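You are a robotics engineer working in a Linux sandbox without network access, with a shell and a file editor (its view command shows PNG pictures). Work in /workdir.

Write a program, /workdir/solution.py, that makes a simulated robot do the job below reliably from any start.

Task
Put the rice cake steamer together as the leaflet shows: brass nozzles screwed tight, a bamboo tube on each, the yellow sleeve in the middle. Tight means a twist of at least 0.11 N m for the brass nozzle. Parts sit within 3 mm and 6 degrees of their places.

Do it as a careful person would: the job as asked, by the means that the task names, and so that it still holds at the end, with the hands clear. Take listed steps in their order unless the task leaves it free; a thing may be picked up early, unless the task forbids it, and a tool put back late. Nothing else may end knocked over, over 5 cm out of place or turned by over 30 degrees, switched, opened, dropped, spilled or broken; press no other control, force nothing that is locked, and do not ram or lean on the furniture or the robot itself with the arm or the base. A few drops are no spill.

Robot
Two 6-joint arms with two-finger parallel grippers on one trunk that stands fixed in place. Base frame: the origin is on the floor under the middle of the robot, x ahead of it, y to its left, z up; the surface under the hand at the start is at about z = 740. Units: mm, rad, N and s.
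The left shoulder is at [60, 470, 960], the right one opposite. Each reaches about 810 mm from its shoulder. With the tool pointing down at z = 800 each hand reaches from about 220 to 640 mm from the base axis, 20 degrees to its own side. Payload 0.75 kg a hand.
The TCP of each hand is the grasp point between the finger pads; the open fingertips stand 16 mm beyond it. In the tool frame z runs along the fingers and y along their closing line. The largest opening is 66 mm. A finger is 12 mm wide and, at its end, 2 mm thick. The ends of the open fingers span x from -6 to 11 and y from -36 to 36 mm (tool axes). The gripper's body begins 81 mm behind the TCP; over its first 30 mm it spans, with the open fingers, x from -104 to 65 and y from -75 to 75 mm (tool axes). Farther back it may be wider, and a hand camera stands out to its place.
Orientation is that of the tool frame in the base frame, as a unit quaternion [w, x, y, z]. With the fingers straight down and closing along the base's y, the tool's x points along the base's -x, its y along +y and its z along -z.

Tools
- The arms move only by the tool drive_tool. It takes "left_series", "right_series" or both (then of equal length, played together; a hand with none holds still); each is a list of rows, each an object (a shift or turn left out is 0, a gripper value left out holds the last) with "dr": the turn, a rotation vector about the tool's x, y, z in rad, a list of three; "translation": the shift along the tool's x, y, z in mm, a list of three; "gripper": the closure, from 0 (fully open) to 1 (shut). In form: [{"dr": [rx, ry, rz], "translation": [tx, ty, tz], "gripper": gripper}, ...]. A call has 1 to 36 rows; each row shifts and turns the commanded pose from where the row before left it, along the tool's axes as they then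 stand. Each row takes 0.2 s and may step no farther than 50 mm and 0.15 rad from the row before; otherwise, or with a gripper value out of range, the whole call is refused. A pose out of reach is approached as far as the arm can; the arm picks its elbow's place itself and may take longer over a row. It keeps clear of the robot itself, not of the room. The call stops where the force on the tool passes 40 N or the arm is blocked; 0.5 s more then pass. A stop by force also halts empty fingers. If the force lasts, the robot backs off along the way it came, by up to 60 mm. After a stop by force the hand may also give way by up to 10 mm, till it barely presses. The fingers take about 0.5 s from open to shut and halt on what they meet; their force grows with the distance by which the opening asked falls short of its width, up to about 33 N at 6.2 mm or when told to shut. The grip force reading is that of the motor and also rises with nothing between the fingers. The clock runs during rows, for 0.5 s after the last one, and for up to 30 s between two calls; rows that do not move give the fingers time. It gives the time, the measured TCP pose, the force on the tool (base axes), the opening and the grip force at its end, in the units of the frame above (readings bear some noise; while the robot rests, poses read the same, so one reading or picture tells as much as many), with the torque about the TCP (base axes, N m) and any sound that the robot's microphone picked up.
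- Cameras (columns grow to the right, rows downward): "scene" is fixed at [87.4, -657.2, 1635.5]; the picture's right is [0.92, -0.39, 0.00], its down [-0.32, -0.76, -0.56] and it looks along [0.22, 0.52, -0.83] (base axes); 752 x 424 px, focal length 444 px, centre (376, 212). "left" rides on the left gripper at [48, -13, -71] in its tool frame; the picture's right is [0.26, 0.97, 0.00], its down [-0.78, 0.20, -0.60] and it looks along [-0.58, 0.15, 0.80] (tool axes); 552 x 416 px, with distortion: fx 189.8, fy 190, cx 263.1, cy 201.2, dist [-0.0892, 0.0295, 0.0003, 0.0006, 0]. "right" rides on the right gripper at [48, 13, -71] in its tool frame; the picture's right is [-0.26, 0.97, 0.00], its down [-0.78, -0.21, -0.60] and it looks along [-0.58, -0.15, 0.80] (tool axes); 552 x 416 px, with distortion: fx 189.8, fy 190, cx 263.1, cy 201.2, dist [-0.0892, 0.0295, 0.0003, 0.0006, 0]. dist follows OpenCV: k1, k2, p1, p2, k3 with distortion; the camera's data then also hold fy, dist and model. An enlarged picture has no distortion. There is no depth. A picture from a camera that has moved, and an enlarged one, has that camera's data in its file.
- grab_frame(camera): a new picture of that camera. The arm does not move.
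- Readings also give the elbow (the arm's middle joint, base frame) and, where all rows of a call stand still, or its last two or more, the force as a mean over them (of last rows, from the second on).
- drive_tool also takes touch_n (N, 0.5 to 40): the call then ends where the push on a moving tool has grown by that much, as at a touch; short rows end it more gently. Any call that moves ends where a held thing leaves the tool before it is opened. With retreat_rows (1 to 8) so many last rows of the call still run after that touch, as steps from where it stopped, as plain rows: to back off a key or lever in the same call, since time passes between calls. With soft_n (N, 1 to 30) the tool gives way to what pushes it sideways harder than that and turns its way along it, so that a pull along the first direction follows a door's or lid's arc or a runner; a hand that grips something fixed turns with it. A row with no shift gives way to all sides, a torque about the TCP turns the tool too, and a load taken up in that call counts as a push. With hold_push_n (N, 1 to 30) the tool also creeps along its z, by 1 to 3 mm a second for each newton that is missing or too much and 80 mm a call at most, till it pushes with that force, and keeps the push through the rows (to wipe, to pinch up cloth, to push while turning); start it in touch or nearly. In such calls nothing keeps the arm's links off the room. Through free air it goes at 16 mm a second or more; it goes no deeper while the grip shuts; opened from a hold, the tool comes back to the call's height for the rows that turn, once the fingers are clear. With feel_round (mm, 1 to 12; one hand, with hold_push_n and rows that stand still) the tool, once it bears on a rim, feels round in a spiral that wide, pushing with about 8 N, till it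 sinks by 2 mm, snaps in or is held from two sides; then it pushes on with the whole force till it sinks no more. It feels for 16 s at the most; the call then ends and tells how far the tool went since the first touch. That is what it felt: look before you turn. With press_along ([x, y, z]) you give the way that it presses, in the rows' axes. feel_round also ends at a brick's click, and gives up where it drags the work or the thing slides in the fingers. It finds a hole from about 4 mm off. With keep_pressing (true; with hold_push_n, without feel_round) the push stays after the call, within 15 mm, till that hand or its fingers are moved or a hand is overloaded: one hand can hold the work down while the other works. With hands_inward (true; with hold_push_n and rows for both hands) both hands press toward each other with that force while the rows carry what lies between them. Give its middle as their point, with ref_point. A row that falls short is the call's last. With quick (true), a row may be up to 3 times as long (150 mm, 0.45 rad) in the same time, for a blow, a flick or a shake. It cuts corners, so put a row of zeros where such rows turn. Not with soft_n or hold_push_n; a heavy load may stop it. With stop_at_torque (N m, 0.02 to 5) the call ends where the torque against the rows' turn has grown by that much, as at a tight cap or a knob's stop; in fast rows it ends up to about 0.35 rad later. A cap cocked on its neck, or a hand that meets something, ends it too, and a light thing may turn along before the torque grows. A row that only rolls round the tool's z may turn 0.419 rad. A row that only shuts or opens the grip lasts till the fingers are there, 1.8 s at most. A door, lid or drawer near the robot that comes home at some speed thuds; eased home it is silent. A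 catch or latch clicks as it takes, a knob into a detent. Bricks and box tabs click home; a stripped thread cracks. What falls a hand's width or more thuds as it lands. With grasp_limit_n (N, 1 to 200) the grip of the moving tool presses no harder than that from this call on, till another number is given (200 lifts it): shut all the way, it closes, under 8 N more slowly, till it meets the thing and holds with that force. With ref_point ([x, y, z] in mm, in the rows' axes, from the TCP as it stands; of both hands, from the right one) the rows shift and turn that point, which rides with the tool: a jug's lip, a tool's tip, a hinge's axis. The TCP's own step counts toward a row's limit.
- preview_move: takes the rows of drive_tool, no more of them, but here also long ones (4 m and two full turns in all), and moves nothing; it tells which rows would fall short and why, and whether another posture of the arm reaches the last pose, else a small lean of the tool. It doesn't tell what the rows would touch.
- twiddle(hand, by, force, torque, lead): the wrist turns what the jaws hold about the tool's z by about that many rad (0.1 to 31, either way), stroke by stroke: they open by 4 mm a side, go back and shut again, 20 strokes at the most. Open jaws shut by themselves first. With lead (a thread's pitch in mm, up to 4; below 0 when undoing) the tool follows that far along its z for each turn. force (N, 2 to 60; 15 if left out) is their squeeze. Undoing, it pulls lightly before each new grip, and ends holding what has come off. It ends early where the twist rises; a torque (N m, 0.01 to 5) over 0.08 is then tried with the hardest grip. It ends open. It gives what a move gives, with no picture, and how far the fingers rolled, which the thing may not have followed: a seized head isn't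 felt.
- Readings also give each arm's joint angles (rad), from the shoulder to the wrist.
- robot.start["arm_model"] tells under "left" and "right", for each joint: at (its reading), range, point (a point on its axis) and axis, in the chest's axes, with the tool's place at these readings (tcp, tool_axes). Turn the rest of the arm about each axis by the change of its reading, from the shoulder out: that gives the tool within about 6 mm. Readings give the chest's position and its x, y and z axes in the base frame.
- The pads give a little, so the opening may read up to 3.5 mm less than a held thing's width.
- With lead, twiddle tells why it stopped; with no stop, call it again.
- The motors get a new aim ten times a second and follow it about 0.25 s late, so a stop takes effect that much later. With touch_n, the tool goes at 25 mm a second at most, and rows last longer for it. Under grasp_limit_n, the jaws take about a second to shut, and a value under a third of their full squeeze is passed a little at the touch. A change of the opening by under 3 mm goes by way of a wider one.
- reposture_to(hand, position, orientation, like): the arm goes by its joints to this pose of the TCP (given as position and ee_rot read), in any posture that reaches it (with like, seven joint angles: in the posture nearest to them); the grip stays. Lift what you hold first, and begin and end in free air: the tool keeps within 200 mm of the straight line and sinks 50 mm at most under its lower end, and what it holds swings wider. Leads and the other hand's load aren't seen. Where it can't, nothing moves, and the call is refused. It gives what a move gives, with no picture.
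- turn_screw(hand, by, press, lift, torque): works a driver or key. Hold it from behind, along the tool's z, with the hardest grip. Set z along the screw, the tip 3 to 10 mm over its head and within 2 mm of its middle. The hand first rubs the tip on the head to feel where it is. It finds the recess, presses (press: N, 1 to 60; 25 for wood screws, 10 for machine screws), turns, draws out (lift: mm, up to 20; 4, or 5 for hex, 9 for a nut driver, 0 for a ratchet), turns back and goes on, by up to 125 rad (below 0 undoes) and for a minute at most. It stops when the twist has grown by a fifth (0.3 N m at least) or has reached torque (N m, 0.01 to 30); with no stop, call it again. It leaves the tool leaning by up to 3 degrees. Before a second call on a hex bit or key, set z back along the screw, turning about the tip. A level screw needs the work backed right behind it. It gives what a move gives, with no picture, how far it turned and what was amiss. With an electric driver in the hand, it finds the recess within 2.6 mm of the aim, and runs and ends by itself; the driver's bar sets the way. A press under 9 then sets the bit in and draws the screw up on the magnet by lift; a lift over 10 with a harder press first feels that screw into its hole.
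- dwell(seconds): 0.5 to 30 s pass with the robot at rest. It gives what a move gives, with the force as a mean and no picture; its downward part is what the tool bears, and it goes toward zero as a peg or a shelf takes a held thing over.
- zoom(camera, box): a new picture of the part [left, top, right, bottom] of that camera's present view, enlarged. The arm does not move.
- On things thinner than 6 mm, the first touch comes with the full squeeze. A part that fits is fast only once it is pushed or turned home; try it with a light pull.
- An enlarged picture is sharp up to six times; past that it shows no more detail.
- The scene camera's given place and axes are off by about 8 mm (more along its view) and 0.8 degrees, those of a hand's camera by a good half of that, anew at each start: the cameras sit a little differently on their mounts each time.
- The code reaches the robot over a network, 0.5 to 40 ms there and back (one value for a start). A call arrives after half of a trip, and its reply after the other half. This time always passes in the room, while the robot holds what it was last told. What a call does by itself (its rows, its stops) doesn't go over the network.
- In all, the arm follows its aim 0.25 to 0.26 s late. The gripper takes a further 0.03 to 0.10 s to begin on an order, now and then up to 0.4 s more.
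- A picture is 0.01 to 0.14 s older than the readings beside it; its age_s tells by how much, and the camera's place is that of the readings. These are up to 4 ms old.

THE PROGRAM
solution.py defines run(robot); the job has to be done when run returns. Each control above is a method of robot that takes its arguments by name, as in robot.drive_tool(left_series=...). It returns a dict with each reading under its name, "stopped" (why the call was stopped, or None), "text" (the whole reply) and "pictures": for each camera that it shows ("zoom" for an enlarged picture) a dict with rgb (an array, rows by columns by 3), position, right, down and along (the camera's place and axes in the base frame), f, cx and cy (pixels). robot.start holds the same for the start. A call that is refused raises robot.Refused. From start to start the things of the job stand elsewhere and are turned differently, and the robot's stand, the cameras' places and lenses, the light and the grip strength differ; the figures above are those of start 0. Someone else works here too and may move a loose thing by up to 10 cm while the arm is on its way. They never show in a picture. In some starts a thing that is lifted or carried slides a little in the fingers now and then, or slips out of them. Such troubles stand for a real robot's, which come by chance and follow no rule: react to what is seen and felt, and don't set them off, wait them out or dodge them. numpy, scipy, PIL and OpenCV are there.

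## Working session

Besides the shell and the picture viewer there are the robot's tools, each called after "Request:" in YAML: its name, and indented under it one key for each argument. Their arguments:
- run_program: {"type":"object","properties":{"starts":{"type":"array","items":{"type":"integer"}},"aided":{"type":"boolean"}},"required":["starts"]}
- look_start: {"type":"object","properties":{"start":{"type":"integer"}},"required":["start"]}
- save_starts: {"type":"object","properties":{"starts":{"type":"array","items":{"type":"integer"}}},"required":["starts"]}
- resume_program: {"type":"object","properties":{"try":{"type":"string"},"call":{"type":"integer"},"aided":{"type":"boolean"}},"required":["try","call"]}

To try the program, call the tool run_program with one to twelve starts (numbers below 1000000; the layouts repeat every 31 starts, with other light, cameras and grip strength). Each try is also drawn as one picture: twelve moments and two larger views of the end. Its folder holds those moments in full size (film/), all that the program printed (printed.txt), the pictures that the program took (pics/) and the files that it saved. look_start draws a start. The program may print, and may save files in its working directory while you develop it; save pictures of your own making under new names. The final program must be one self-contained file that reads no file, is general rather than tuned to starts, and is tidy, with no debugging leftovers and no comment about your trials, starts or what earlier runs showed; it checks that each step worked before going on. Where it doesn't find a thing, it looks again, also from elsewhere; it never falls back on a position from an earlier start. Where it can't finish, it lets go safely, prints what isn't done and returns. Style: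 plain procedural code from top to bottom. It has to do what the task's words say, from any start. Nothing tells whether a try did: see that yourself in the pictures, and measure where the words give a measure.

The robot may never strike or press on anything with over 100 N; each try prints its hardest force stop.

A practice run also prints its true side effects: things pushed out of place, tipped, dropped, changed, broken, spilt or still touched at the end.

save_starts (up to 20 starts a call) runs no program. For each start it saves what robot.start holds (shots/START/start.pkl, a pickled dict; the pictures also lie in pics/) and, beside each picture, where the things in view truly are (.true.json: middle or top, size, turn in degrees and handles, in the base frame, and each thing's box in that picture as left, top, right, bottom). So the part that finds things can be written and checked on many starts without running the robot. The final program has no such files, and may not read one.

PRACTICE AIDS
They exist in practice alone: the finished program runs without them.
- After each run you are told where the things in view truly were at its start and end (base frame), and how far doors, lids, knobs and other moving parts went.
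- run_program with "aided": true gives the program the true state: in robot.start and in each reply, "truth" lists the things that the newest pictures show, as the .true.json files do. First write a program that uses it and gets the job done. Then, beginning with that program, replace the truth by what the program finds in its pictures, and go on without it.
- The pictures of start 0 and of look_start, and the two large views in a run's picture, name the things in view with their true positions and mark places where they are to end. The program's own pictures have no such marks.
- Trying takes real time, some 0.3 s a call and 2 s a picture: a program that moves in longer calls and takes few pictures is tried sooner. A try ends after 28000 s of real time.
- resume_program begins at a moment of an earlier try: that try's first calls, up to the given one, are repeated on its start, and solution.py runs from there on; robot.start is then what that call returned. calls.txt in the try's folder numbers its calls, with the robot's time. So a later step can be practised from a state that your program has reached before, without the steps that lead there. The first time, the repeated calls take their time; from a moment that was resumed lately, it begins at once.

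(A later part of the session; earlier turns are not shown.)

```bash
cd /workdir && cat src/g_room.py src/h_plan.py
```

```text
# ---------------------------------------------------------------- room for the hand, on maps of height

FINE, MAP_CORNER, MAP_SIZE = 2.0, np.array([-100, -900]), (900, 520)
FINGER_MARGINS, BODY_MARGINS, TRAVEL_MARGIN = np.array([3, 6, 10, 16]), np.array([8, 11, 15, 22]), 22
CROWDING = np.array([np.inf, 4.0, 1.6, 0.5, 0.0])  # the cost of a pose, by the number of margins that it keeps
# A finger's sections in the tool's axes: z, x from, x to, y from, y to; y counts from half of the opening.
FINGER = np.array([(-72, -32, 10, 7, 30), (-55, -32, 24, 7, 30), (-30, -19, 16.5, 5, 22.5), (16, -2, 7.5, 0, 2.5)])


def skin(low, high):
    points = grid(*[np.linspace(a, b, int((b - a) / 15) + 2) for a, b in zip(low, high)])
    return points[((points == low) | (points == high)).any(1)]


BODY = np.vstack([skin((-32, -75, -100), (10, 75, -72)), skin((42, -26, -90), (66, 26, -66)),
                  skin((-104, -22, -130), (-55, 22, -93))] + [ring(42, z)[::8, :3] for z in range(-230, -90, 20)])
# The robot's own deck and the feet of its arms.
DECK = [grid((-100, 180), (-800, 800), (836,))]
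DECK += [ring(radius, z, 60, y)[:, :3] for y in (-470, 470) for radius, z in ((115, 880), (70, 1000))]


def finger_cloud(width):
    z = np.r_[16, 12, 7:-73:-7]
    x0, x1, y0, y1 = (np.interp(z, FINGER[:, 0], column) for column in FINGER.T[1:])
    points = np.vstack([np.c_[x, y, z] for x, y in ((x0, y0), (x1, y0), (x0, y1), (x1, y1), ((x0 + x1) / 2, y1))])
    return np.vstack([finger_points(points, side, width) for side in (1, -1)])


def height_map(things, margins):
    """For each margin: the greatest height within that distance."""
    heights = np.full(MAP_SIZE, TABLE, np.float32)
    pieces = [apply(t.pose, piece) for t in but(None, things + S.boards) for piece in solids(t.form)] + S.clutter + DECK
    for piece in sorted(pieces, key=lambda piece: piece[:, 2].max()):
        cells = np.rint((piece[:, :2] - MAP_CORNER) / FINE).astype(np.int32)
        cv2.fillConvexPoly(heights, cv2.convexHull(cells), piece[:, 2].max())
    discs = [cv2.getStructuringElement(cv2.MORPH_ELLIPSE, (2 * int(np.ceil(m / FINE)) + 1,) * 2) for m in margins]
    return np.dstack([cv2.dilate(heights, disc) for disc in discs])


def headroom(heights, poses, cloud):
    """For each pose and margin: how far the cloud stays over the map."""
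    points = apply(poses, cloud)
    return (points[..., 2:] - lookup(heights, (points[..., :2] - MAP_CORNER) / FINE, TABLE)).min(-2)


def surroundings(things, between_fingers=None):
    return height_map(but(between_fingers, things), FINGER_MARGINS), height_map(things, BODY_MARGINS)


def strain(hand, poses):
    """The cost of reaching each series of poses: infinite where the arm can't, and high where it had trouble."""
    q = backward(hand, poses)
    least = np.where((np.abs(np.diff(q, axis=-2)) > 1.2).any((-1, -2)), -1, slack(hand, q).min(-1))
    cost = np.where(least > 0.04, 2.5 * np.clip(1 - least / 0.25, 0, 1), np.inf)
    for T in S.arm[hand].shunned:
        apart = (length(place(poses) - place(T)) / 90) ** 2 + ((poses - T)[..., :3, :3] ** 2).sum((-1, -2))
        cost = cost + 4 * np.exp(-apart.min(-1))
    return cost


def shun():
    """From now on, other poses are preferred to that of the working hand."""
    S.arm[S.hand].shunned.append(tool(S.hand))


def awkwardness(hand, poses, width, around, lift):
    """The cost of tool poses that the hand comes down to from lift mm above."""
    cost = strain(hand, at(np.linspace(0, lift, 4)[:, None] * Z) @ poses[:, None])
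    cost[np.abs(poses[:, 2, 1]) > 0.6] = np.inf
    fine = np.isfinite(cost)
    if fine.any():
        kept = headroom(around[0], poses[fine], finger_cloud(width)) > 1.5
        kept &= headroom(around[1], poses[fine], BODY) > 0.6 * BODY_MARGINS
        cost[fine] += CROWDING[kept.sum(1)] + 3 * np.abs(poses[fine, 2, 1])
    return cost


def route(hand, A, B, heights, cloud):
    """The lowest clear way from A to B: up, across by the joints, and down. Gives its two corners' joint angles."""
    def clear(q):
        return headroom(heights, forward(hand, q), cloud)[:, 0] > 16

    ends = []
    for T in (A, B):
        q = backward(hand, at(np.arange(0, 280, 14)[:, None] * Z) @ T)
        q = q[np.cumprod(slack(hand, q) > -0.04) > 0]
        ends.append(q[clear(q)])
    for i, j in sorted(np.ndindex(len(ends[0]), len(ends[1])), key=lambda pair: sum(pair) + max(pair)):
        if clear(np.linspace(ends[0][i], ends[1][j], 36)).all():
            return ends[0][i], ends[1][j]
    return None


def hand_cloud(width, held=None, hold=None):
    return np.vstack([finger_cloud(width), BODY] + ([apply(hold, thing_cloud(held))] if held else []))


def travel(hand, T, width=0):
    """Take the hand, with what it holds, over all things to a pose. Once it is clear, it may take a new width."""
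    heights = height_map(but(S.held, S.things), [TRAVEL_MARGIN])
    tops = route(hand, tool(hand), T, heights, hand_cloud(max(opening(hand), width), S.held, S.hold))
    if tops is None:
        raise Trouble(f"the {hand} hand has no clear way")
    if gap(tool(hand), forward(hand, tops[0]))[0] > 1:
        line(hand, forward(hand, tops[0]))
    if width and abs(opening(hand) - width) > 1:
        jaws(hand, width)
    drive(hand, swing_path(hand, joints(hand), tops[1], 130 if S.held else 180))
    if gap(T, forward(hand, tops[1]))[0] > 1:
        line(hand, T)


def park(hand):
    T = pointing([250, SIDE[hand] * 470, 1050])
    if gap(tool(hand), T)[0] > 60:
        travel(hand, T)


def take_turn(hand):
    """One arm works at a time."""
    S.hand = "left" if hand == "right" else "right"
    park(S.hand)
    S.hand = hand


# ---------------------------------------------------------------- choosing grips and places

# Where a thing is gripped (y and heights), how far beyond the TCP that point lies in the fingers (depths),
# the tool's leans in degrees with the best one first, and the thickness between the pads.
GRIPS = {
    "boiler": Bag(y=54, heights=(50,), depths=(8,), leans=(0, 12, 24, 35), size=2),
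    "lid": Bag(y=TAB_Y, heights=(PLATE + 11,), depths=(8,), leans=(0, 10, 20, 30), size=7),
    "nozzle": Bag(heights=(24.5,), depths=(8,), leans=(0, 10, 20, 30, -10, -20, -30, 60, 75, 90), size=18),
    "tube": Bag(heights=(88, 62), depths=(0, 9), leans=(35, 0, 15, 25, 45, 55, 65, 90), size=28),
    "sleeve": Bag(heights=(40, 28), depths=(0, 9), leans=(40, 0, 15, 28, 50, 60, 90), size=38),
}
ENTRY = {"lid": SKIRT, "nozzle": STUD_TOP - PLATE - THREAD, "tube": HEIGHT["nozzle"] - DISC_TOP, "sleeve": HEIGHT["tube"]}
HOVER, OPEN_WIDE, OPEN_NARROW = 14.0, 24.0, 16.0
UPRIGHT_REACH, LEANING_REACH = 572.0, 650.0  # from a shoulder, with the tool straight down and with it leaning


def grips(kind, slides=(0,)):
    """Tool poses in a thing's frame, each with a cost."""
    g = GRIPS[kind]
    sides, headings = ((0,), (0,)) if kind in HEIGHT else ((g.y, -g.y), (0, np.pi))
    x, y, height, depth, lean, heading = grid(slides, sides, g.heights, g.depths, g.leans, headings).T
    poses = pointing(np.c_[x, y, height], heading, np.radians(lean)) @ at(-depth[:, None] * Z)
    cost = np.abs(lean - g.leans[0]) / 20 + 0.7 * (lean < 0) + np.abs(x) / 30
    return poses, cost + (height != g.heights[0]) + 0.4 * (depth != g.depths[0])


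def alike(kind, T, flips=False):
    """All the poses that put a thing in the same place."""
    if kind not in HEIGHT:
        return T @ about(Z, np.array([0, np.pi]))
    T = at(place(T)) @ about(Z, np.arctan2(T[1, 2], T[0, 2])) @ about(Y, tilt_of(T))
    poses = T @ about(Z, np.radians(np.arange(0, 360, 10)))
    if kind != "nozzle" and flips and tilt_of(T) > 1:
        return np.vstack([poses, poses @ at(HEIGHT[kind] * Z) @ about(X, np.pi)])
    return poses


def costs(kind, poses, spare, around, lift, wanted=None):
    """The cost of holding a thing, for each hand, grip and pose of the thing."""
    tools = grips(kind)[0]
    table = np.full((len(SIDE), len(tools), len(poses)), np.inf)
    for h, g in np.argwhere(np.ones(table.shape[:2]) if wanted is None else wanted):
        table[h, g] = awkwardness(list(SIDE)[h], poses @ tools[g], GRIPS[kind].size + spare, around, lift)
    return table


def hanging_poses(lid):
    """A banked lid swings toward level about its upper tab as the fingers shut.

    Gives the poses that it may then have, and their costs for each grip."""
    bank = np.arcsin(lid.pose[2, 1])
    swings, tab = np.arange(0, min(abs(bank), 0.45) + 0.01, 0.2), np.array([0, np.sign(bank) * TAB_Y, PLATE + 11])
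    on_upper_tab = grips("lid")[0][:, 1, 3, None] * bank > 0
    poses = lid.pose @ at(tab) @ about(X, -np.sign(bank) * swings) @ at(-tab)
    return poses, np.where(on_upper_tab | (swings == 0), 8 * swings, np.inf)


def pick_options(thing):
    others = beside(thing)
    around = surroundings(others)
    starts, extra = hanging_poses(thing) if thing is S.lid else (alike(thing.kind, thing.pose, True), 0)
    table = costs(thing.kind, starts, OPEN_WIDE, around, 100) + grips(thing.kind)[1][:, None] + extra
    return Bag(thing=thing, around=around, heights=height_map(others, [TRAVEL_MARGIN]), starts=starts, costs=table)


@lru_cache(64)
def lone_picks(kind, numbers):
    """The tool poses that could pick a part if it stood alone; numbers holds its pose."""
    starts = alike(kind, np.reshape(numbers, (4, 4)), True)
    g, k = np.nonzero(np.isfinite(costs(kind, starts, OPEN_WIDE, surroundings([]), 100)).any(0))
    return starts[k] @ grips(kind)[0][g]


def barred(kind, pose, boiler):
    """Whether the steamer, once built on this boiler, would leave the hands no way to a part."""
    if length((apply(pose, HEIGHT[kind] / 2 * Z) - place(boiler))[:2]) > 300:
        return False
    picks, cloud = lone_picks(kind, tuple(pose.flat)), hand_cloud(GRIPS[kind].size + OPEN_WIDE)[::2]
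    for k in range(min(len(picks), 12)):
        points = np.abs(apply(inverse(boiler) @ picks[k::12], cloud))
        hits = (points < (145, 70, 100)).all(-1) | (points < (100, 32, 120 if kind == "nozzle" else 205)).all(-1)
        if not hits.any(1).all():
            return False
    return len(picks) > 0


def best_way(picks, goals, put_costs):
    """The cheapest pair of a pick and a put that the same grip joins by a clear route, or None."""
    thing, options = picks.thing, []
    tools = grips(thing.kind)[0]
    for h, g in np.argwhere(np.isfinite(picks.costs.min(2) + put_costs.min(2))):
        hand, total = list(SIDE)[h], picks.costs[h, g][:, None] + put_costs[h, g]
        turning = np.abs(backward(hand, picks.starts @ tools[g])[:, None] - backward(hand, goals @ tools[g]))
        total = total + 0.12 * np.nan_to_num(turning).sum(2)
        for i, j in zip(*np.unravel_index(np.argsort(total, None)[:12:4], total.shape)):
            options.append(Bag(cost=total[i, j], hand=hand, thing=thing, grip=tools[g], start=picks.starts[i], goal=goals[j]))
    for way in sorted(options, key=lambda way: way.cost)[:15]:
        cloud = hand_cloud(GRIPS[thing.kind].size, thing, inverse(way.grip))
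        if np.isfinite(way.cost) and route(way.hand, way.start @ way.grip, way.goal @ way.grip, picks.heights, cloud):
            return way
    return None


def mounting(thing, stud):
    """Where a thing is to go, on what, and the costs of putting it there. A sleeve may be let go on the way down."""
    kind = thing.kind
    under = {"lid": S.boiler, "nozzle": S.lid, "tube": mounted("nozzle", stud), "sleeve": mounted("tube", stud)}[kind]
    goal = S.boiler.pose @ LID_SEAT if kind == "lid" else seat(kind, stud, False)
    around = surroundings(beside(thing), under if kind == "sleeve" else None)
    goals, tables = [], []
    for drop in (0, 12, 25, 40, 55, 70) if kind == "sleeve" else (0,):
        goals.append(alike(kind, at(drop * Z) @ goal))
        tables.append(costs(kind, goals[-1], OPEN_NARROW, around, ENTRY[kind] - drop + 30) + drop / 12 + 6 * (drop > 40))
    return Bag(stud=stud, under=under, seat=goal, goals=np.vstack(goals), costs=np.dstack(tables))


def way_to_mount(picks, target):
    """way.entry is the height over the goal at which the thing meets what it goes on."""
    way = best_way(picks, target.goals, target.costs)
    if way:
        way.stud, way.under = target.stud, target.under
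        way.entry = ENTRY[picks.thing.kind] - (way.goal - target.seat)[2, 3]
    return way


def on_table(points, margin):
    """Which points lie within the outline of all that stands on the table."""
    return np.array([cv2.pointPolygonTest(S.table, p[:2].tolist(), True) > margin for p in points])


def free_spots(thing, heights, keep_off):
    """Level spots with room round them that lie well away from the points keep_off, and their costs."""
    spots = grid(np.arange(240, 700, 15), np.arange(-600, 620, 15), [0])
    spots[:, 2] = level_at(spots)
    free = lookup(heights, (spots[:, :2] - MAP_CORNER) / FINE)[:, 0] < spots[:, 2] + 1
    free &= np.all([level_at(spots + p) == spots[:, 2] for p in ring(26, 0)[::6, :3]], axis=0)
    free &= length(spots[:, None, :2] - keep_off[:, :2]).min(1) > 120
    spots = spots[free][on_table(spots[free], 30)]
    taken = np.vstack([apply(t.pose, thing_cloud(t)) for t in but(thing, S.things)])[::5, :2]
    room = np.array([length(taken - p[:2]).min() for p in spots])
    cost = length(spots - place(thing.pose)) / 150 + np.clip(85 - room, 0, None) / 12
    return spots[room > 38], cost[room > 38]


def set_down_poses(picks, spot):
    """A part's poses on a spot and their costs: upright, or else lying; a nozzle drops onto its foot from a slant."""
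    kind = picks.thing.kind
    poses = at(spot + 0.5 * Z) @ resting_poses(kind, (0, 38 if kind == "nozzle" else 90), range(0, 360, 10))
    roomy = headroom(picks.heights, poses[1:], thing_cloud(picks.thing))[:, 0] > -3
    poses = np.vstack([alike(kind, poses[0]), poses[1:][roomy]])
    return poses, 4.5 * tilt_of(poses)


def way_aside(picks, path, keep_off=(), target=None):
    """A way to set a part on a free spot, away from the boiler's path and from the things keep_off.

    With a target, the spot is one from which the part can go on to there."""
    thing, kind, best = picks.thing, picks.thing.kind, None
    spots, spot_costs = free_spots(thing, picks.heights, np.vstack([*stud_places(path), *map(corners, keep_off)]))
    if target:
        spot_costs = spot_costs + length(spots - place(target.seat)) / 200
    least = picks.costs.min() + (target.costs.min() if target else 0)
    wanted, tried = np.isfinite(picks.costs.min(2)), np.full((1, 3), np.inf)
    for k in np.argsort(spot_costs):
        if np.isinf(least) or len(tried) > 60 or (best and best.cost < spot_costs[k] + least + 2.5):
            break
        if length(tried - spots[k]).min() < 35:
            continue
        tried = np.vstack([tried, spots[k]])
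        goals, extra = set_down_poses(picks, spots[k])
        way = best_way(picks, goals, costs(kind, goals, OPEN_WIDE, picks.around, 100, wanted) + extra)
        if way:
            rest = way.goal if tilt_of(way.goal) > 1 else goals[0]
            way.under, way.entry, way.onward = None, 0, 0
            if target:
                again = costs(kind, alike(kind, rest, True), OPEN_WIDE, picks.around, 100, np.isfinite(target.costs.min(2)))
                way.onward = (again.min(2) + target.costs.min(2) + grips(kind)[1]).min()
            elif barred(kind, rest, path[-1]):
                continue
            way.cost += spot_costs[k] + way.onward
            best = way if way.cost < (best.cost if best else np.inf) else best
    return best


def stud_places(poses):
    return apply(poses, np.outer(STUDS, X))


def stud_reach(poses):
    """How far each stud of a boiler is from each shoulder."""
    return np.stack([length((stud_places(poses) - shoulder(hand))[..., :2]) for hand in SIDE], -1)


def out_of_reach(poses):
    """By how much the studs of a boiler are too far for screwing from straight above."""
    return stud_reach(poses).min(-1).max(-1) - UPRIGHT_REACH


def lid_strain(boiler):
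    """What reach alone would cost in carrying the lid onto a boiler that stands so."""
    (tools, cost), lifts = grips("lid"), at(np.outer((0, 50, 100), Z))
    ends = np.vstack([S.lid.pose[None], alike("lid", boiler @ LID_SEAT)])
    strains = [strain(hand, (lifts @ ends[:, None])[:, None] @ tools[:, None]) for hand in SIDE]
    return 0 if S.lid_on else min((cost + pick + np.minimum(*puts)).min() for pick, *puts in strains)


def drag_grips(thing, path):
    """Grips that can slide a boiler or a lid along a path, cheapest first."""
    tools, grip_costs = grips(thing.kind, (0, -35, 35, -70, 70) if thing is S.boiler else (0,))
    stops = np.vstack([at(60 * Z) @ path[:1], path, at(40 * Z) @ path[-1:]])
    options = [Bag(hand=hand, thing=thing, start=thing.pose, grip=G, cost=cost) for hand in SIDE
               for G, cost in zip(tools, grip_costs + strain(hand, stops @ tools[:, None])) if np.isfinite(cost)]
    return sorted(options, key=lambda way: way.cost)


def way_to_drag(thing, path):
    around, options = surroundings(but(thing, S.things)), drag_grips(thing, path)
    for way in options:
        way.cost += awkwardness(way.hand, path @ way.grip, GRIPS[thing.kind].size + OPEN_WIDE, around, 0).max()
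    return min((way for way in options if np.isfinite(way.cost)), key=lambda way: way.cost, default=None)


def slide_path(A, B):
    far, angle = gap(A, B)
    return np.array([between(A, B, share) for share in np.linspace(0, 1, int(far / 15 + angle / 0.12) + 2)])


def touches(part, poses, margin):
    """Whether a part comes within a margin of a boiler in any of these poses."""
    local = apply(inverse(poses), apply(part.pose, thing_cloud(part)[::4]))
    return (np.abs(local[..., :2]) < np.add((133, 55), margin)).all(-1).any()


def in_the_way(path):
    """The loose parts that the boiler would touch on a path, or would stand too near at its end."""
    return [t for t in loose_parts() if touches(t, path[len(path) // 4:], 12) or touches(t, path[-1], (12, 20))]


def barred_parts(boiler):
    return [t for t in loose_parts() if barred(t.kind, t.pose, boiler)]


def boiler_path(stuck):
    """The path to slide the boiler to where the lid can be put on it, all studs can be screwed from above,
    and the stuck parts are free; or at least nearer to that. None if no place is better than its own."""
    def misfit(T):
        return 10 * (out_of_reach(T) > 0) + np.clip(out_of_reach(T) + 15, 0, None) / 15

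    rim, start = loop(115, 55, 8, 0, spacing=6)[::3, :3], S.boiler.pose
    x, y, yaw = grid(np.arange(280, 620, 8), np.arange(-260, 300, 8), np.radians(np.arange(0, 180, 10))).T
    turns = (yaw - yaw_of(start) + np.pi / 2) % np.pi - np.pi / 2
    poses = at(np.c_[x, y, 0 * x + start[2, 3]]) @ about(Z, yaw_of(start) + turns)
    gain = misfit(start) + 25 * np.isinf(lid_strain(start)) + 8 * len(stuck) - misfit(poses)
    cost = length(place(poses) - place(start)) / 150 + 0.3 * np.abs(turns) + np.abs(yaw - np.pi / 2) - gain
    cost += np.clip(stud_reach(poses).max((-1, -2)) - LEANING_REACH, 0, None) / 30 + np.where(gain > 0.7, 0, np.inf)
    best, best_cost = None, np.inf
    for k in np.argsort(cost):
        if cost[k] >= best_cost:
            break
        footprint = apply(poses[k], rim)
        if any(over(board, footprint, 10).any() for board in S.boards) or not on_table(footprint[::4], -12).all():
            continue
        total = cost[k] + lid_strain(poses[k]) / 2
        path = slide_path(start, poses[k]) if total < best_cost else None
        if path is None or any(over(board, apply(path[len(path) // 4:], rim), 5).any() for board in S.boards):
            continue
        blocking = in_the_way(path)
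        total += 1.5 * len(blocking)
        if total < best_cost:
            total += min((way.cost for way in drag_grips(S.boiler, path)), default=np.inf) / 2
        if total < best_cost and not set(blocking) & set(stuck):
            hemmed = set(barred_parts(poses[k])) - set(blocking)
            still_stuck = 8 * len(hemmed & set(stuck))
            total += 1.5 * len(hemmed) + still_stuck
            if total < best_cost and gain[k] - still_stuck > 0.7:
                best, best_cost = path, total
    return best


def showing(hand, width, poses, things):
    """How well a hand's camera would fix the things' places from each tool pose, from 0 to 1 for each of them.

    That takes edges which run both ways."""
    view, shown = Bag(**vars(S.arm[hand].blank), width=width), np.zeros(len(poses))
    mask_fingers(view, S.arm[hand].mount)
    for k, T in enumerate(poses):
        view.camera = T @ S.arm[hand].mount
        held = [Bag(form=S.held.form, pose=T @ S.hold)] if S.held else []
        for thing in things:
            tangents = visible_edges(view, thing.form, thing.pose, but(thing, but(S.held, S.things)) + held)[1]
            fewest = np.linalg.eigvalsh(tangents[:, :2].T @ tangents[:, :2])[0]
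            shown[k] += fewest / (fewest + 12)
    return shown


def viewpoint(things, hands, poses, extra_costs):
    """Of these hands and tool poses, the pair that gives the best view of the things."""
    width = opening(hands[0]) if S.held else WIDEST
    heights = height_map(but(S.held, S.things), [TRAVEL_MARGIN])
    clear, options = headroom(heights, poses, hand_cloud(width, S.held, S.hold))[:, 0] > 20, []
    for hand in hands:
        cost = extra_costs + strain(hand, poses[:, None]) + 0.1 * np.abs(backward(hand, poses) - joints(hand)).sum(1)
        fine = clear & np.isfinite(cost)
        options += [(own, hand, T) for own, T in zip(cost[fine] - 20 * showing(hand, width, poses[fine], things), poses[fine])]
    if not options:
        raise Trouble(f"no camera gets a view of the {things[0]}")
    return min(options, key=lambda option: option[0])[1:]
```

```bash
cd /workdir && cat src/i_act.py
```

```text
# ---------------------------------------------------------------- looking, picking and putting

CLOSE_REACHES, GOOD_FIT = (5, 3, 2, 1.2, 0.8, 0.6), 0.42
LET_GO_BELOW = {"lid": 4.5, "nozzle": 2.5, "tube": 12, "sleeve": 12}  # heights from which a part finds its seat


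def look(hand, things):
    """An enlarged view of these things."""
    blank = S.arm[hand].blank
    points = apply(inverse(camera_of(hand, motors(hand))), np.vstack([corners(t) for t in things]))
    size = np.array(blank.usable.shape[::-1], float)
    pixels = project(blank, points)[0].clip(0, size)
    half = size / 2 * np.clip(((np.ptp(pixels, axis=0) + 40) / size).max(), 0.2, 1)
    centre = np.clip((pixels.min(0) + pixels.max(0)) / 2, half, size - half)
    return hand_view(hand, snapshot(hand, np.r_[centre - half, centre + half]))


def measure(view, thing, shift, tilt, variants=np.eye(4)[None]):
    """Fit a thing to a close view. If it doesn't fit well, it is searched for nearby, also in turned variants."""
    others = but(thing, S.things)
    T, share = fit([view], thing.form, thing.pose, shift, tilt, CLOSE_REACHES, others)
    if share < 0.6:
        poses, across = at(place(thing.pose)) @ variants @ at(-place(thing.pose)) @ thing.pose, np.arange(-14, 15, 2)
        for heights in ([0], (-10, -5, 5, 10)):
            for guess in scan([view], thing.form, poses, grid(across, across, heights), 2, others):
                other, better = fit([view], thing.form, guess, shift, tilt, CLOSE_REACHES[1:], others)
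                T, share = (other, better) if better > share + 0.04 else (T, share)
    if share < GOOD_FIT:
        raise Trouble(f"the {thing} isn't seen where it should be")
    thing.pose = T
    if thing is S.lid:
        follow_lid()


def measure_resting(view, thing):
    flat, level = thing.kind not in HEIGHT, tilt_of(thing.pose) < 0.02 and thing.stud is None and thing is not S.lid
    spin, turns = 3 * (flat or tilt_of(thing.pose) > 1), about(Z, np.radians((0, -4, 4, -8, 8) if flat else (0,)))
    measure(view, thing, (4, 4, 1.5 if level else 2), (0, 0, spin) if level else (2, 2, spin), turns)


def measure_held(hand, view):
    """The thing may have slid or swung between the pads."""
    S.held.pose = tool(hand) @ S.hold
    swings = np.array([frame(turn(angle * tool(hand)[:3, 1]), 0 * Z) for angle in np.radians(np.arange(-20, 21, 5))])
    measure(view, S.held, (3, 3, 3), (4, 4, 3 * (S.held is S.lid)), swings)
    S.hold = inverse(tool(hand)) @ S.held.pose


def hover_over(thing, T):
    """The tool pose T, raised till the fingertips are over the thing."""
    extra = 0 if thing.kind in HEIGHT else 20
    return at((corners(thing)[:, 2].max() + 16 + 12 + extra - T[2, 3]) * Z) @ T


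def grasp(way):
    """Measure a thing from just above, and grip it. Tells whether it stood near enough to the plan for that."""
    hand, thing, size = way.hand, way.thing, GRIPS[way.thing.kind].size
    grip = inverse(thing.pose) @ way.start @ way.grip
    take_turn(hand)
    travel(hand, hover_over(thing, thing.pose @ grip), size + OPEN_WIDE)
    measure_resting(look(hand, [thing]), thing)
    T = thing.pose @ grip
    if gap(T, way.start @ way.grip)[0] > 7:
        return False
    settle(hand, hover_over(thing, T), within=2.5)
    line(hand, at(5 * Z) @ T, 50)
    settle(hand, T, within=0.9)
    jaws(hand, 0)
    if abs(opening(hand) - size + 1) > 3.5:
        raise Trouble(f"the fingers didn't close on the {thing}")
    S.held, S.hold, S.taken_at = thing, inverse(way.grip), T
    return True


def release(hand, spare):
    """Let go, and lift the fingers clear."""
    thing, S.held = S.held, None
    thing.pose = tool(hand) @ S.hold
    jaws(hand, GRIPS[thing.kind].size + spare)
    line(hand, hover_over(thing, tool(hand)), 60)


def lower(hand, goal, entry, floor=0.0):
    """Lower the held thing till it is down at the floor or bears on something, and give its height over the goal.

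    Just over the height of entry it waits till it is in line. A joint may stick for a few steps in free air."""
    def offset():
        return (apply(tool(hand), place(S.hold)) - place(goal)) @ axes

    axes = goal[:3, :3] if tilt_of(goal) < 0.1 else np.eye(3)
    stalled, waits, free_sag = 0, 5 * (entry > 0), S.arm[hand].sag
    while offset()[2] > floor + 0.6 and stalled < (6 if S.reply[hand + "_wrist_force"][2] > 8 else 16):
        before = offset()[2]
        step = np.clip(before - 3, 2.5, 16) if before < entry - 4 else 3.5 if before > entry + 6 else 2.5
        if waits and entry + 0.5 < before < entry + 4 and length(offset()[:2]) > 0.8:
            step, waits = 0.3, waits - 1
        step_to(hand, at(max(before - step, floor - 1) * axes[:, 2]) @ goal @ inverse(S.hold))
        sunk = before - offset()[2]
        stalled = 0 if sunk > 0.6 * step else stalled + min(step - sunk, step)
    S.arm[hand].sag = free_sag
    return offset()[2]


def aim_at(view, under, relative):
    """Measure what a thing is to go on, and give the goal that lies so from it. The rest of the steamer moves along."""
    before = under.pose
    measure_resting(view, under)
    if under is S.boiler and gap(before, under.pose)[0] < 3:
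        under.pose = between(before, under.pose, 0.5)  # the held lid hides most of the boiler
    goal = under.pose @ relative
    if under.stud is not None:
        join_lid_and_boiler(at(place(under.pose - before) * (1, 1, 0)) @ S.lid.pose)
    return goal


def put(way):
    """Bring the held thing over its goal, measure both there, and lower it. If it sticks, try a little aside."""
    hand, thing, under, goal = way.hand, way.thing, way.under, way.goal
    relative, limit = (inverse(under.pose) @ goal, LET_GO_BELOW[thing.kind]) if under else (None, 7)

    def above(T):
        return at((way.entry + HOVER) * Z) @ T @ inverse(S.hold)

    def go(T):
        travel(hand, T)
        thing.pose = tool(hand) @ S.hold

    in_sight = under and showing(hand, opening(hand), above(goal)[None], [under])[0] > 0.35
    if under and not in_sight:
        across = np.arange(-120, 121, 30)
        shifts = grid(across, across, (40, 80))
        go(viewpoint([under], [hand], at(shifts) @ above(goal), length(shifts) / 80)[1])
        goal = aim_at(look(hand, [under]), under, relative)
    for attempt in range(7):
        go(above(goal))
        view = look(hand, [thing, under] if in_sight else [thing])
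        measure_held(hand, view)
        goal = aim_at(view, under, relative) if in_sight else goal
        if gap(S.hold, inverse(way.grip))[1] > 0.35:
            raise Trouble(f"the {thing} has swung in the fingers")
        aim = at(apply(about(Z, 2.5 * attempt), 2 * X * (attempt > 1))) @ goal
        settle(hand, above(aim), place(S.hold), 2.5)
        left = lower(hand, aim, way.entry, -7 * (thing is S.lid))
        if left < -6.4:
            raise Trouble(f"nothing bears the {thing}")
        if left > limit:
            thing.pose = tool(hand) @ S.hold
            measure_held(hand, look(hand, [thing]))
            left = (thing.pose - goal)[2, 3]
        needs_new_grip = thing is S.lid and gap(S.hold, inverse(way.grip))[0] > 4 and left < SKIRT + 4
        if left < limit or needs_new_grip:
            return
    raise Trouble(f"the {thing} doesn't go down into its place")


def is_in_place(view, part):
    """The part is sought on its seat, and also above it."""
    fits = [fit([view], part.form, at(z * Z) @ part.pose, (2, 2, 2), (1.5, 1.5, 0), CLOSE_REACHES, but(part, S.things))
            for z in (0, 6, 14, 28)]
    seated = max([share for T, share in fits if sits_on(part.stud, part.kind, T)], default=0)
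    return bool(seated > max(FAIR_FIT, max(share for _, share in fits) - 0.03))


def carry(way):
    """Move a thing, and see that it has come to rest as it should."""
    hand, thing = way.hand, way.thing
    if not grasp(way):
        return
    thing.stud, thing.turned, thing.tight = None, 0.0, False
    put(way)
    release(hand, OPEN_NARROW if way.under else OPEN_WIDE)
    if thing is S.lid:
        S.lid_on, S.checked = True, False
    elif way.under:
        thing.stud = way.stud
        follow_lid()
        S.checked = is_in_place(look(hand, [thing]), thing) and bool(loose_parts())
    else:
        if tilt_of(thing.pose) < 1:
            thing.pose = at([*apply(thing.pose, 10 * Z)[:2], level_at(place(thing.pose))])
        measure_resting(look(hand, [thing]), thing)
        straighten(thing)


def drag(way, goal):
    """Slide the boiler over the table, by its wall or by the lid that sits on it."""
    hand, thing = way.hand, way.thing
    if not grasp(way):
        return
    start, S.taken_at = tool(hand) @ S.hold, None
    goal = at((start - goal)[2, 3] * Z) @ goal
    lift = at(6 * Z * (thing is S.boiler))
    far, angle = gap(start, goal)
    poses = [lift @ between(start, goal, share) @ inverse(S.hold) for share in eased((far + 150 * angle) / 9)]
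    drive(hand, backward(hand, np.array(poses)))
    settle(hand, goal @ inverse(S.hold), place(S.hold), 2.5)
    release(hand, OPEN_NARROW)
    if thing is S.lid:
        join_lid_and_boiler(thing.pose)
        S.checked = False
    else:
        thing.pose = on_the_table(thing.pose)
        measure_resting(look_down_on([thing]), thing)


def look_down_on(things):
    """A view of the boiler, or of the lid and the boiler, from well above."""
    heading, lean, distance = grid(np.radians(np.arange(0, 360, 30)), np.radians((0, 14, 28)), (130, 170, 210)).T
    poses = pointing(middle(things[0]), yaw_of(things[0].pose) + heading, lean) @ at(-distance[:, None] * Z)
    hand, T = viewpoint(things, list(SIDE), poses, distance / 60)
    take_turn(hand)
    travel(hand, T, WIDEST)
    return look(hand, things + mounted_parts())


# ---------------------------------------------------------------- screwing

PITCH, STROKE = 1.5, 5.4
SPIGOT, DISC = Bag(height=31.5, size=18), Bag(height=20, size=40)  # where a nozzle is gripped for turning
FREE_TURN, WHOLE_TURN = 5.2 * np.pi, 6.2 * np.pi  # a nozzle turns freely at least so far, and is down after so far
WRIST_STIFFNESS = 7.3  # N m for each rad that the last joint lags behind its aim
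TWIST_SNUG, TWIST_TIGHT, TWIST_MOST = 0.1, 0.16, 0.26  # N m; the job asks for 0.11


def twist(hand):
    return SIDE[hand] * (motors(hand)[5] - S.arm[hand].aim[5]) * WRIST_STIFFNESS


def turn_nozzle(hand, nozzle, angle):
    """Gives the twist that the nozzle then takes."""
    roll(hand, angle, angle * PITCH / (2 * np.pi))
    nozzle.turned += angle
    return twist(hand) - np.mean(S.arm[hand].idle_twists)


def run_down(hand, nozzle):
    """One quick stroke by the spigot, where the pads slip before they can do harm. Tells whether the nozzle is snug."""
    end, twists = nozzle.turned + STROKE, [0]
    while nozzle.turned < end - 0.01:
        step = 0.8 if nozzle.turned < FREE_TURN and twists[-1] < TWIST_SNUG else 0.27
        twists.append(turn_nozzle(hand, nozzle, min(step, end - nozzle.turned)))
        if (min(twists[-2:]) > TWIST_SNUG or twists[-1] > 1.4 * TWIST_SNUG or nozzle.turned > WHOLE_TURN
                or opening(hand) < SPIGOT.size - 2.5):
            return True
    return False


def tighten(hand, nozzle):
    """One slow stroke by the disc, where the pads have more leverage. Tells whether the nozzle is tight."""
    end, twists = nozzle.turned + STROKE - 0.12, []
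    while nozzle.turned < end:
        twists.append(turn_nozzle(hand, nozzle, 0.12 if len(twists) > 2 and max(twists[-3:]) < 0.08 else 0.04))
        if twists[-1] > TWIST_MOST or sum(twists[-6:]) / 6 > TWIST_TIGHT:
            return True
    return False


def screw(nozzle):
    """Screw a nozzle down, stroke by stroke, till the twist shows that it is tight."""
    hand = min(SIDE, key=lambda hand: length(place(nozzle.pose) - shoulder(hand)))
    wrist = backward(hand, pointing(place(nozzle.pose) + SPIGOT.height * Z))[5] - S.arm[hand].offsets[5]

    def pose(height):
        return pointing(apply(nozzle.pose, 16 * Z) + (height - 16) * Z, STROKE / 2 - SIDE[hand] * wrist)

    def remeasure():
        measure(look(hand, [nozzle]), nozzle, (3, 3, 2), (2, 2, 0))

    take_turn(hand)
    travel(hand, pose(SPIGOT.height + 30), SPIGOT.size + OPEN_NARROW)
    remeasure()
    snug = False
    for _ in range(9):
        grip = DISC if snug or nozzle.turned > WHOLE_TURN else SPIGOT
        if grip is DISC:
            jaws(hand, DISC.size + OPEN_NARROW)
        line(hand, pose(grip.height + 4), 40)
        settle(hand, pose(grip.height), within=0.5)
        roll(hand, 0.1)
        S.arm[hand].idle_twists.append(twist(hand))
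        jaws(hand, 0)
        if abs(opening(hand) - grip.size + 1) > 3.5:
            raise Trouble("the fingers didn't close on the nozzle")
        if grip is SPIGOT:
            roll(hand, 0, 2.0)
            snug, tight = run_down(hand, nozzle), False
        else:
            tight = tighten(hand, nozzle)
        jaws(hand, grip.size + OPEN_NARROW)
        rise(hand, SPIGOT.height + 9 - grip.height, 40)
        roll(hand, SIDE[hand] * motors(hand)[5] - STROKE / 2)
        remeasure()
        offset = place(nozzle.pose) - place(seat("nozzle", nozzle.stud))
        if tight and offset[2] < (0.9 if nozzle.turned > FREE_TURN else 0.6) * THREAD:
            nozzle.tight = True
            join_lid_and_boiler(at(offset) @ S.lid.pose)
            return
    raise Trouble("a nozzle doesn't come up tight")
```

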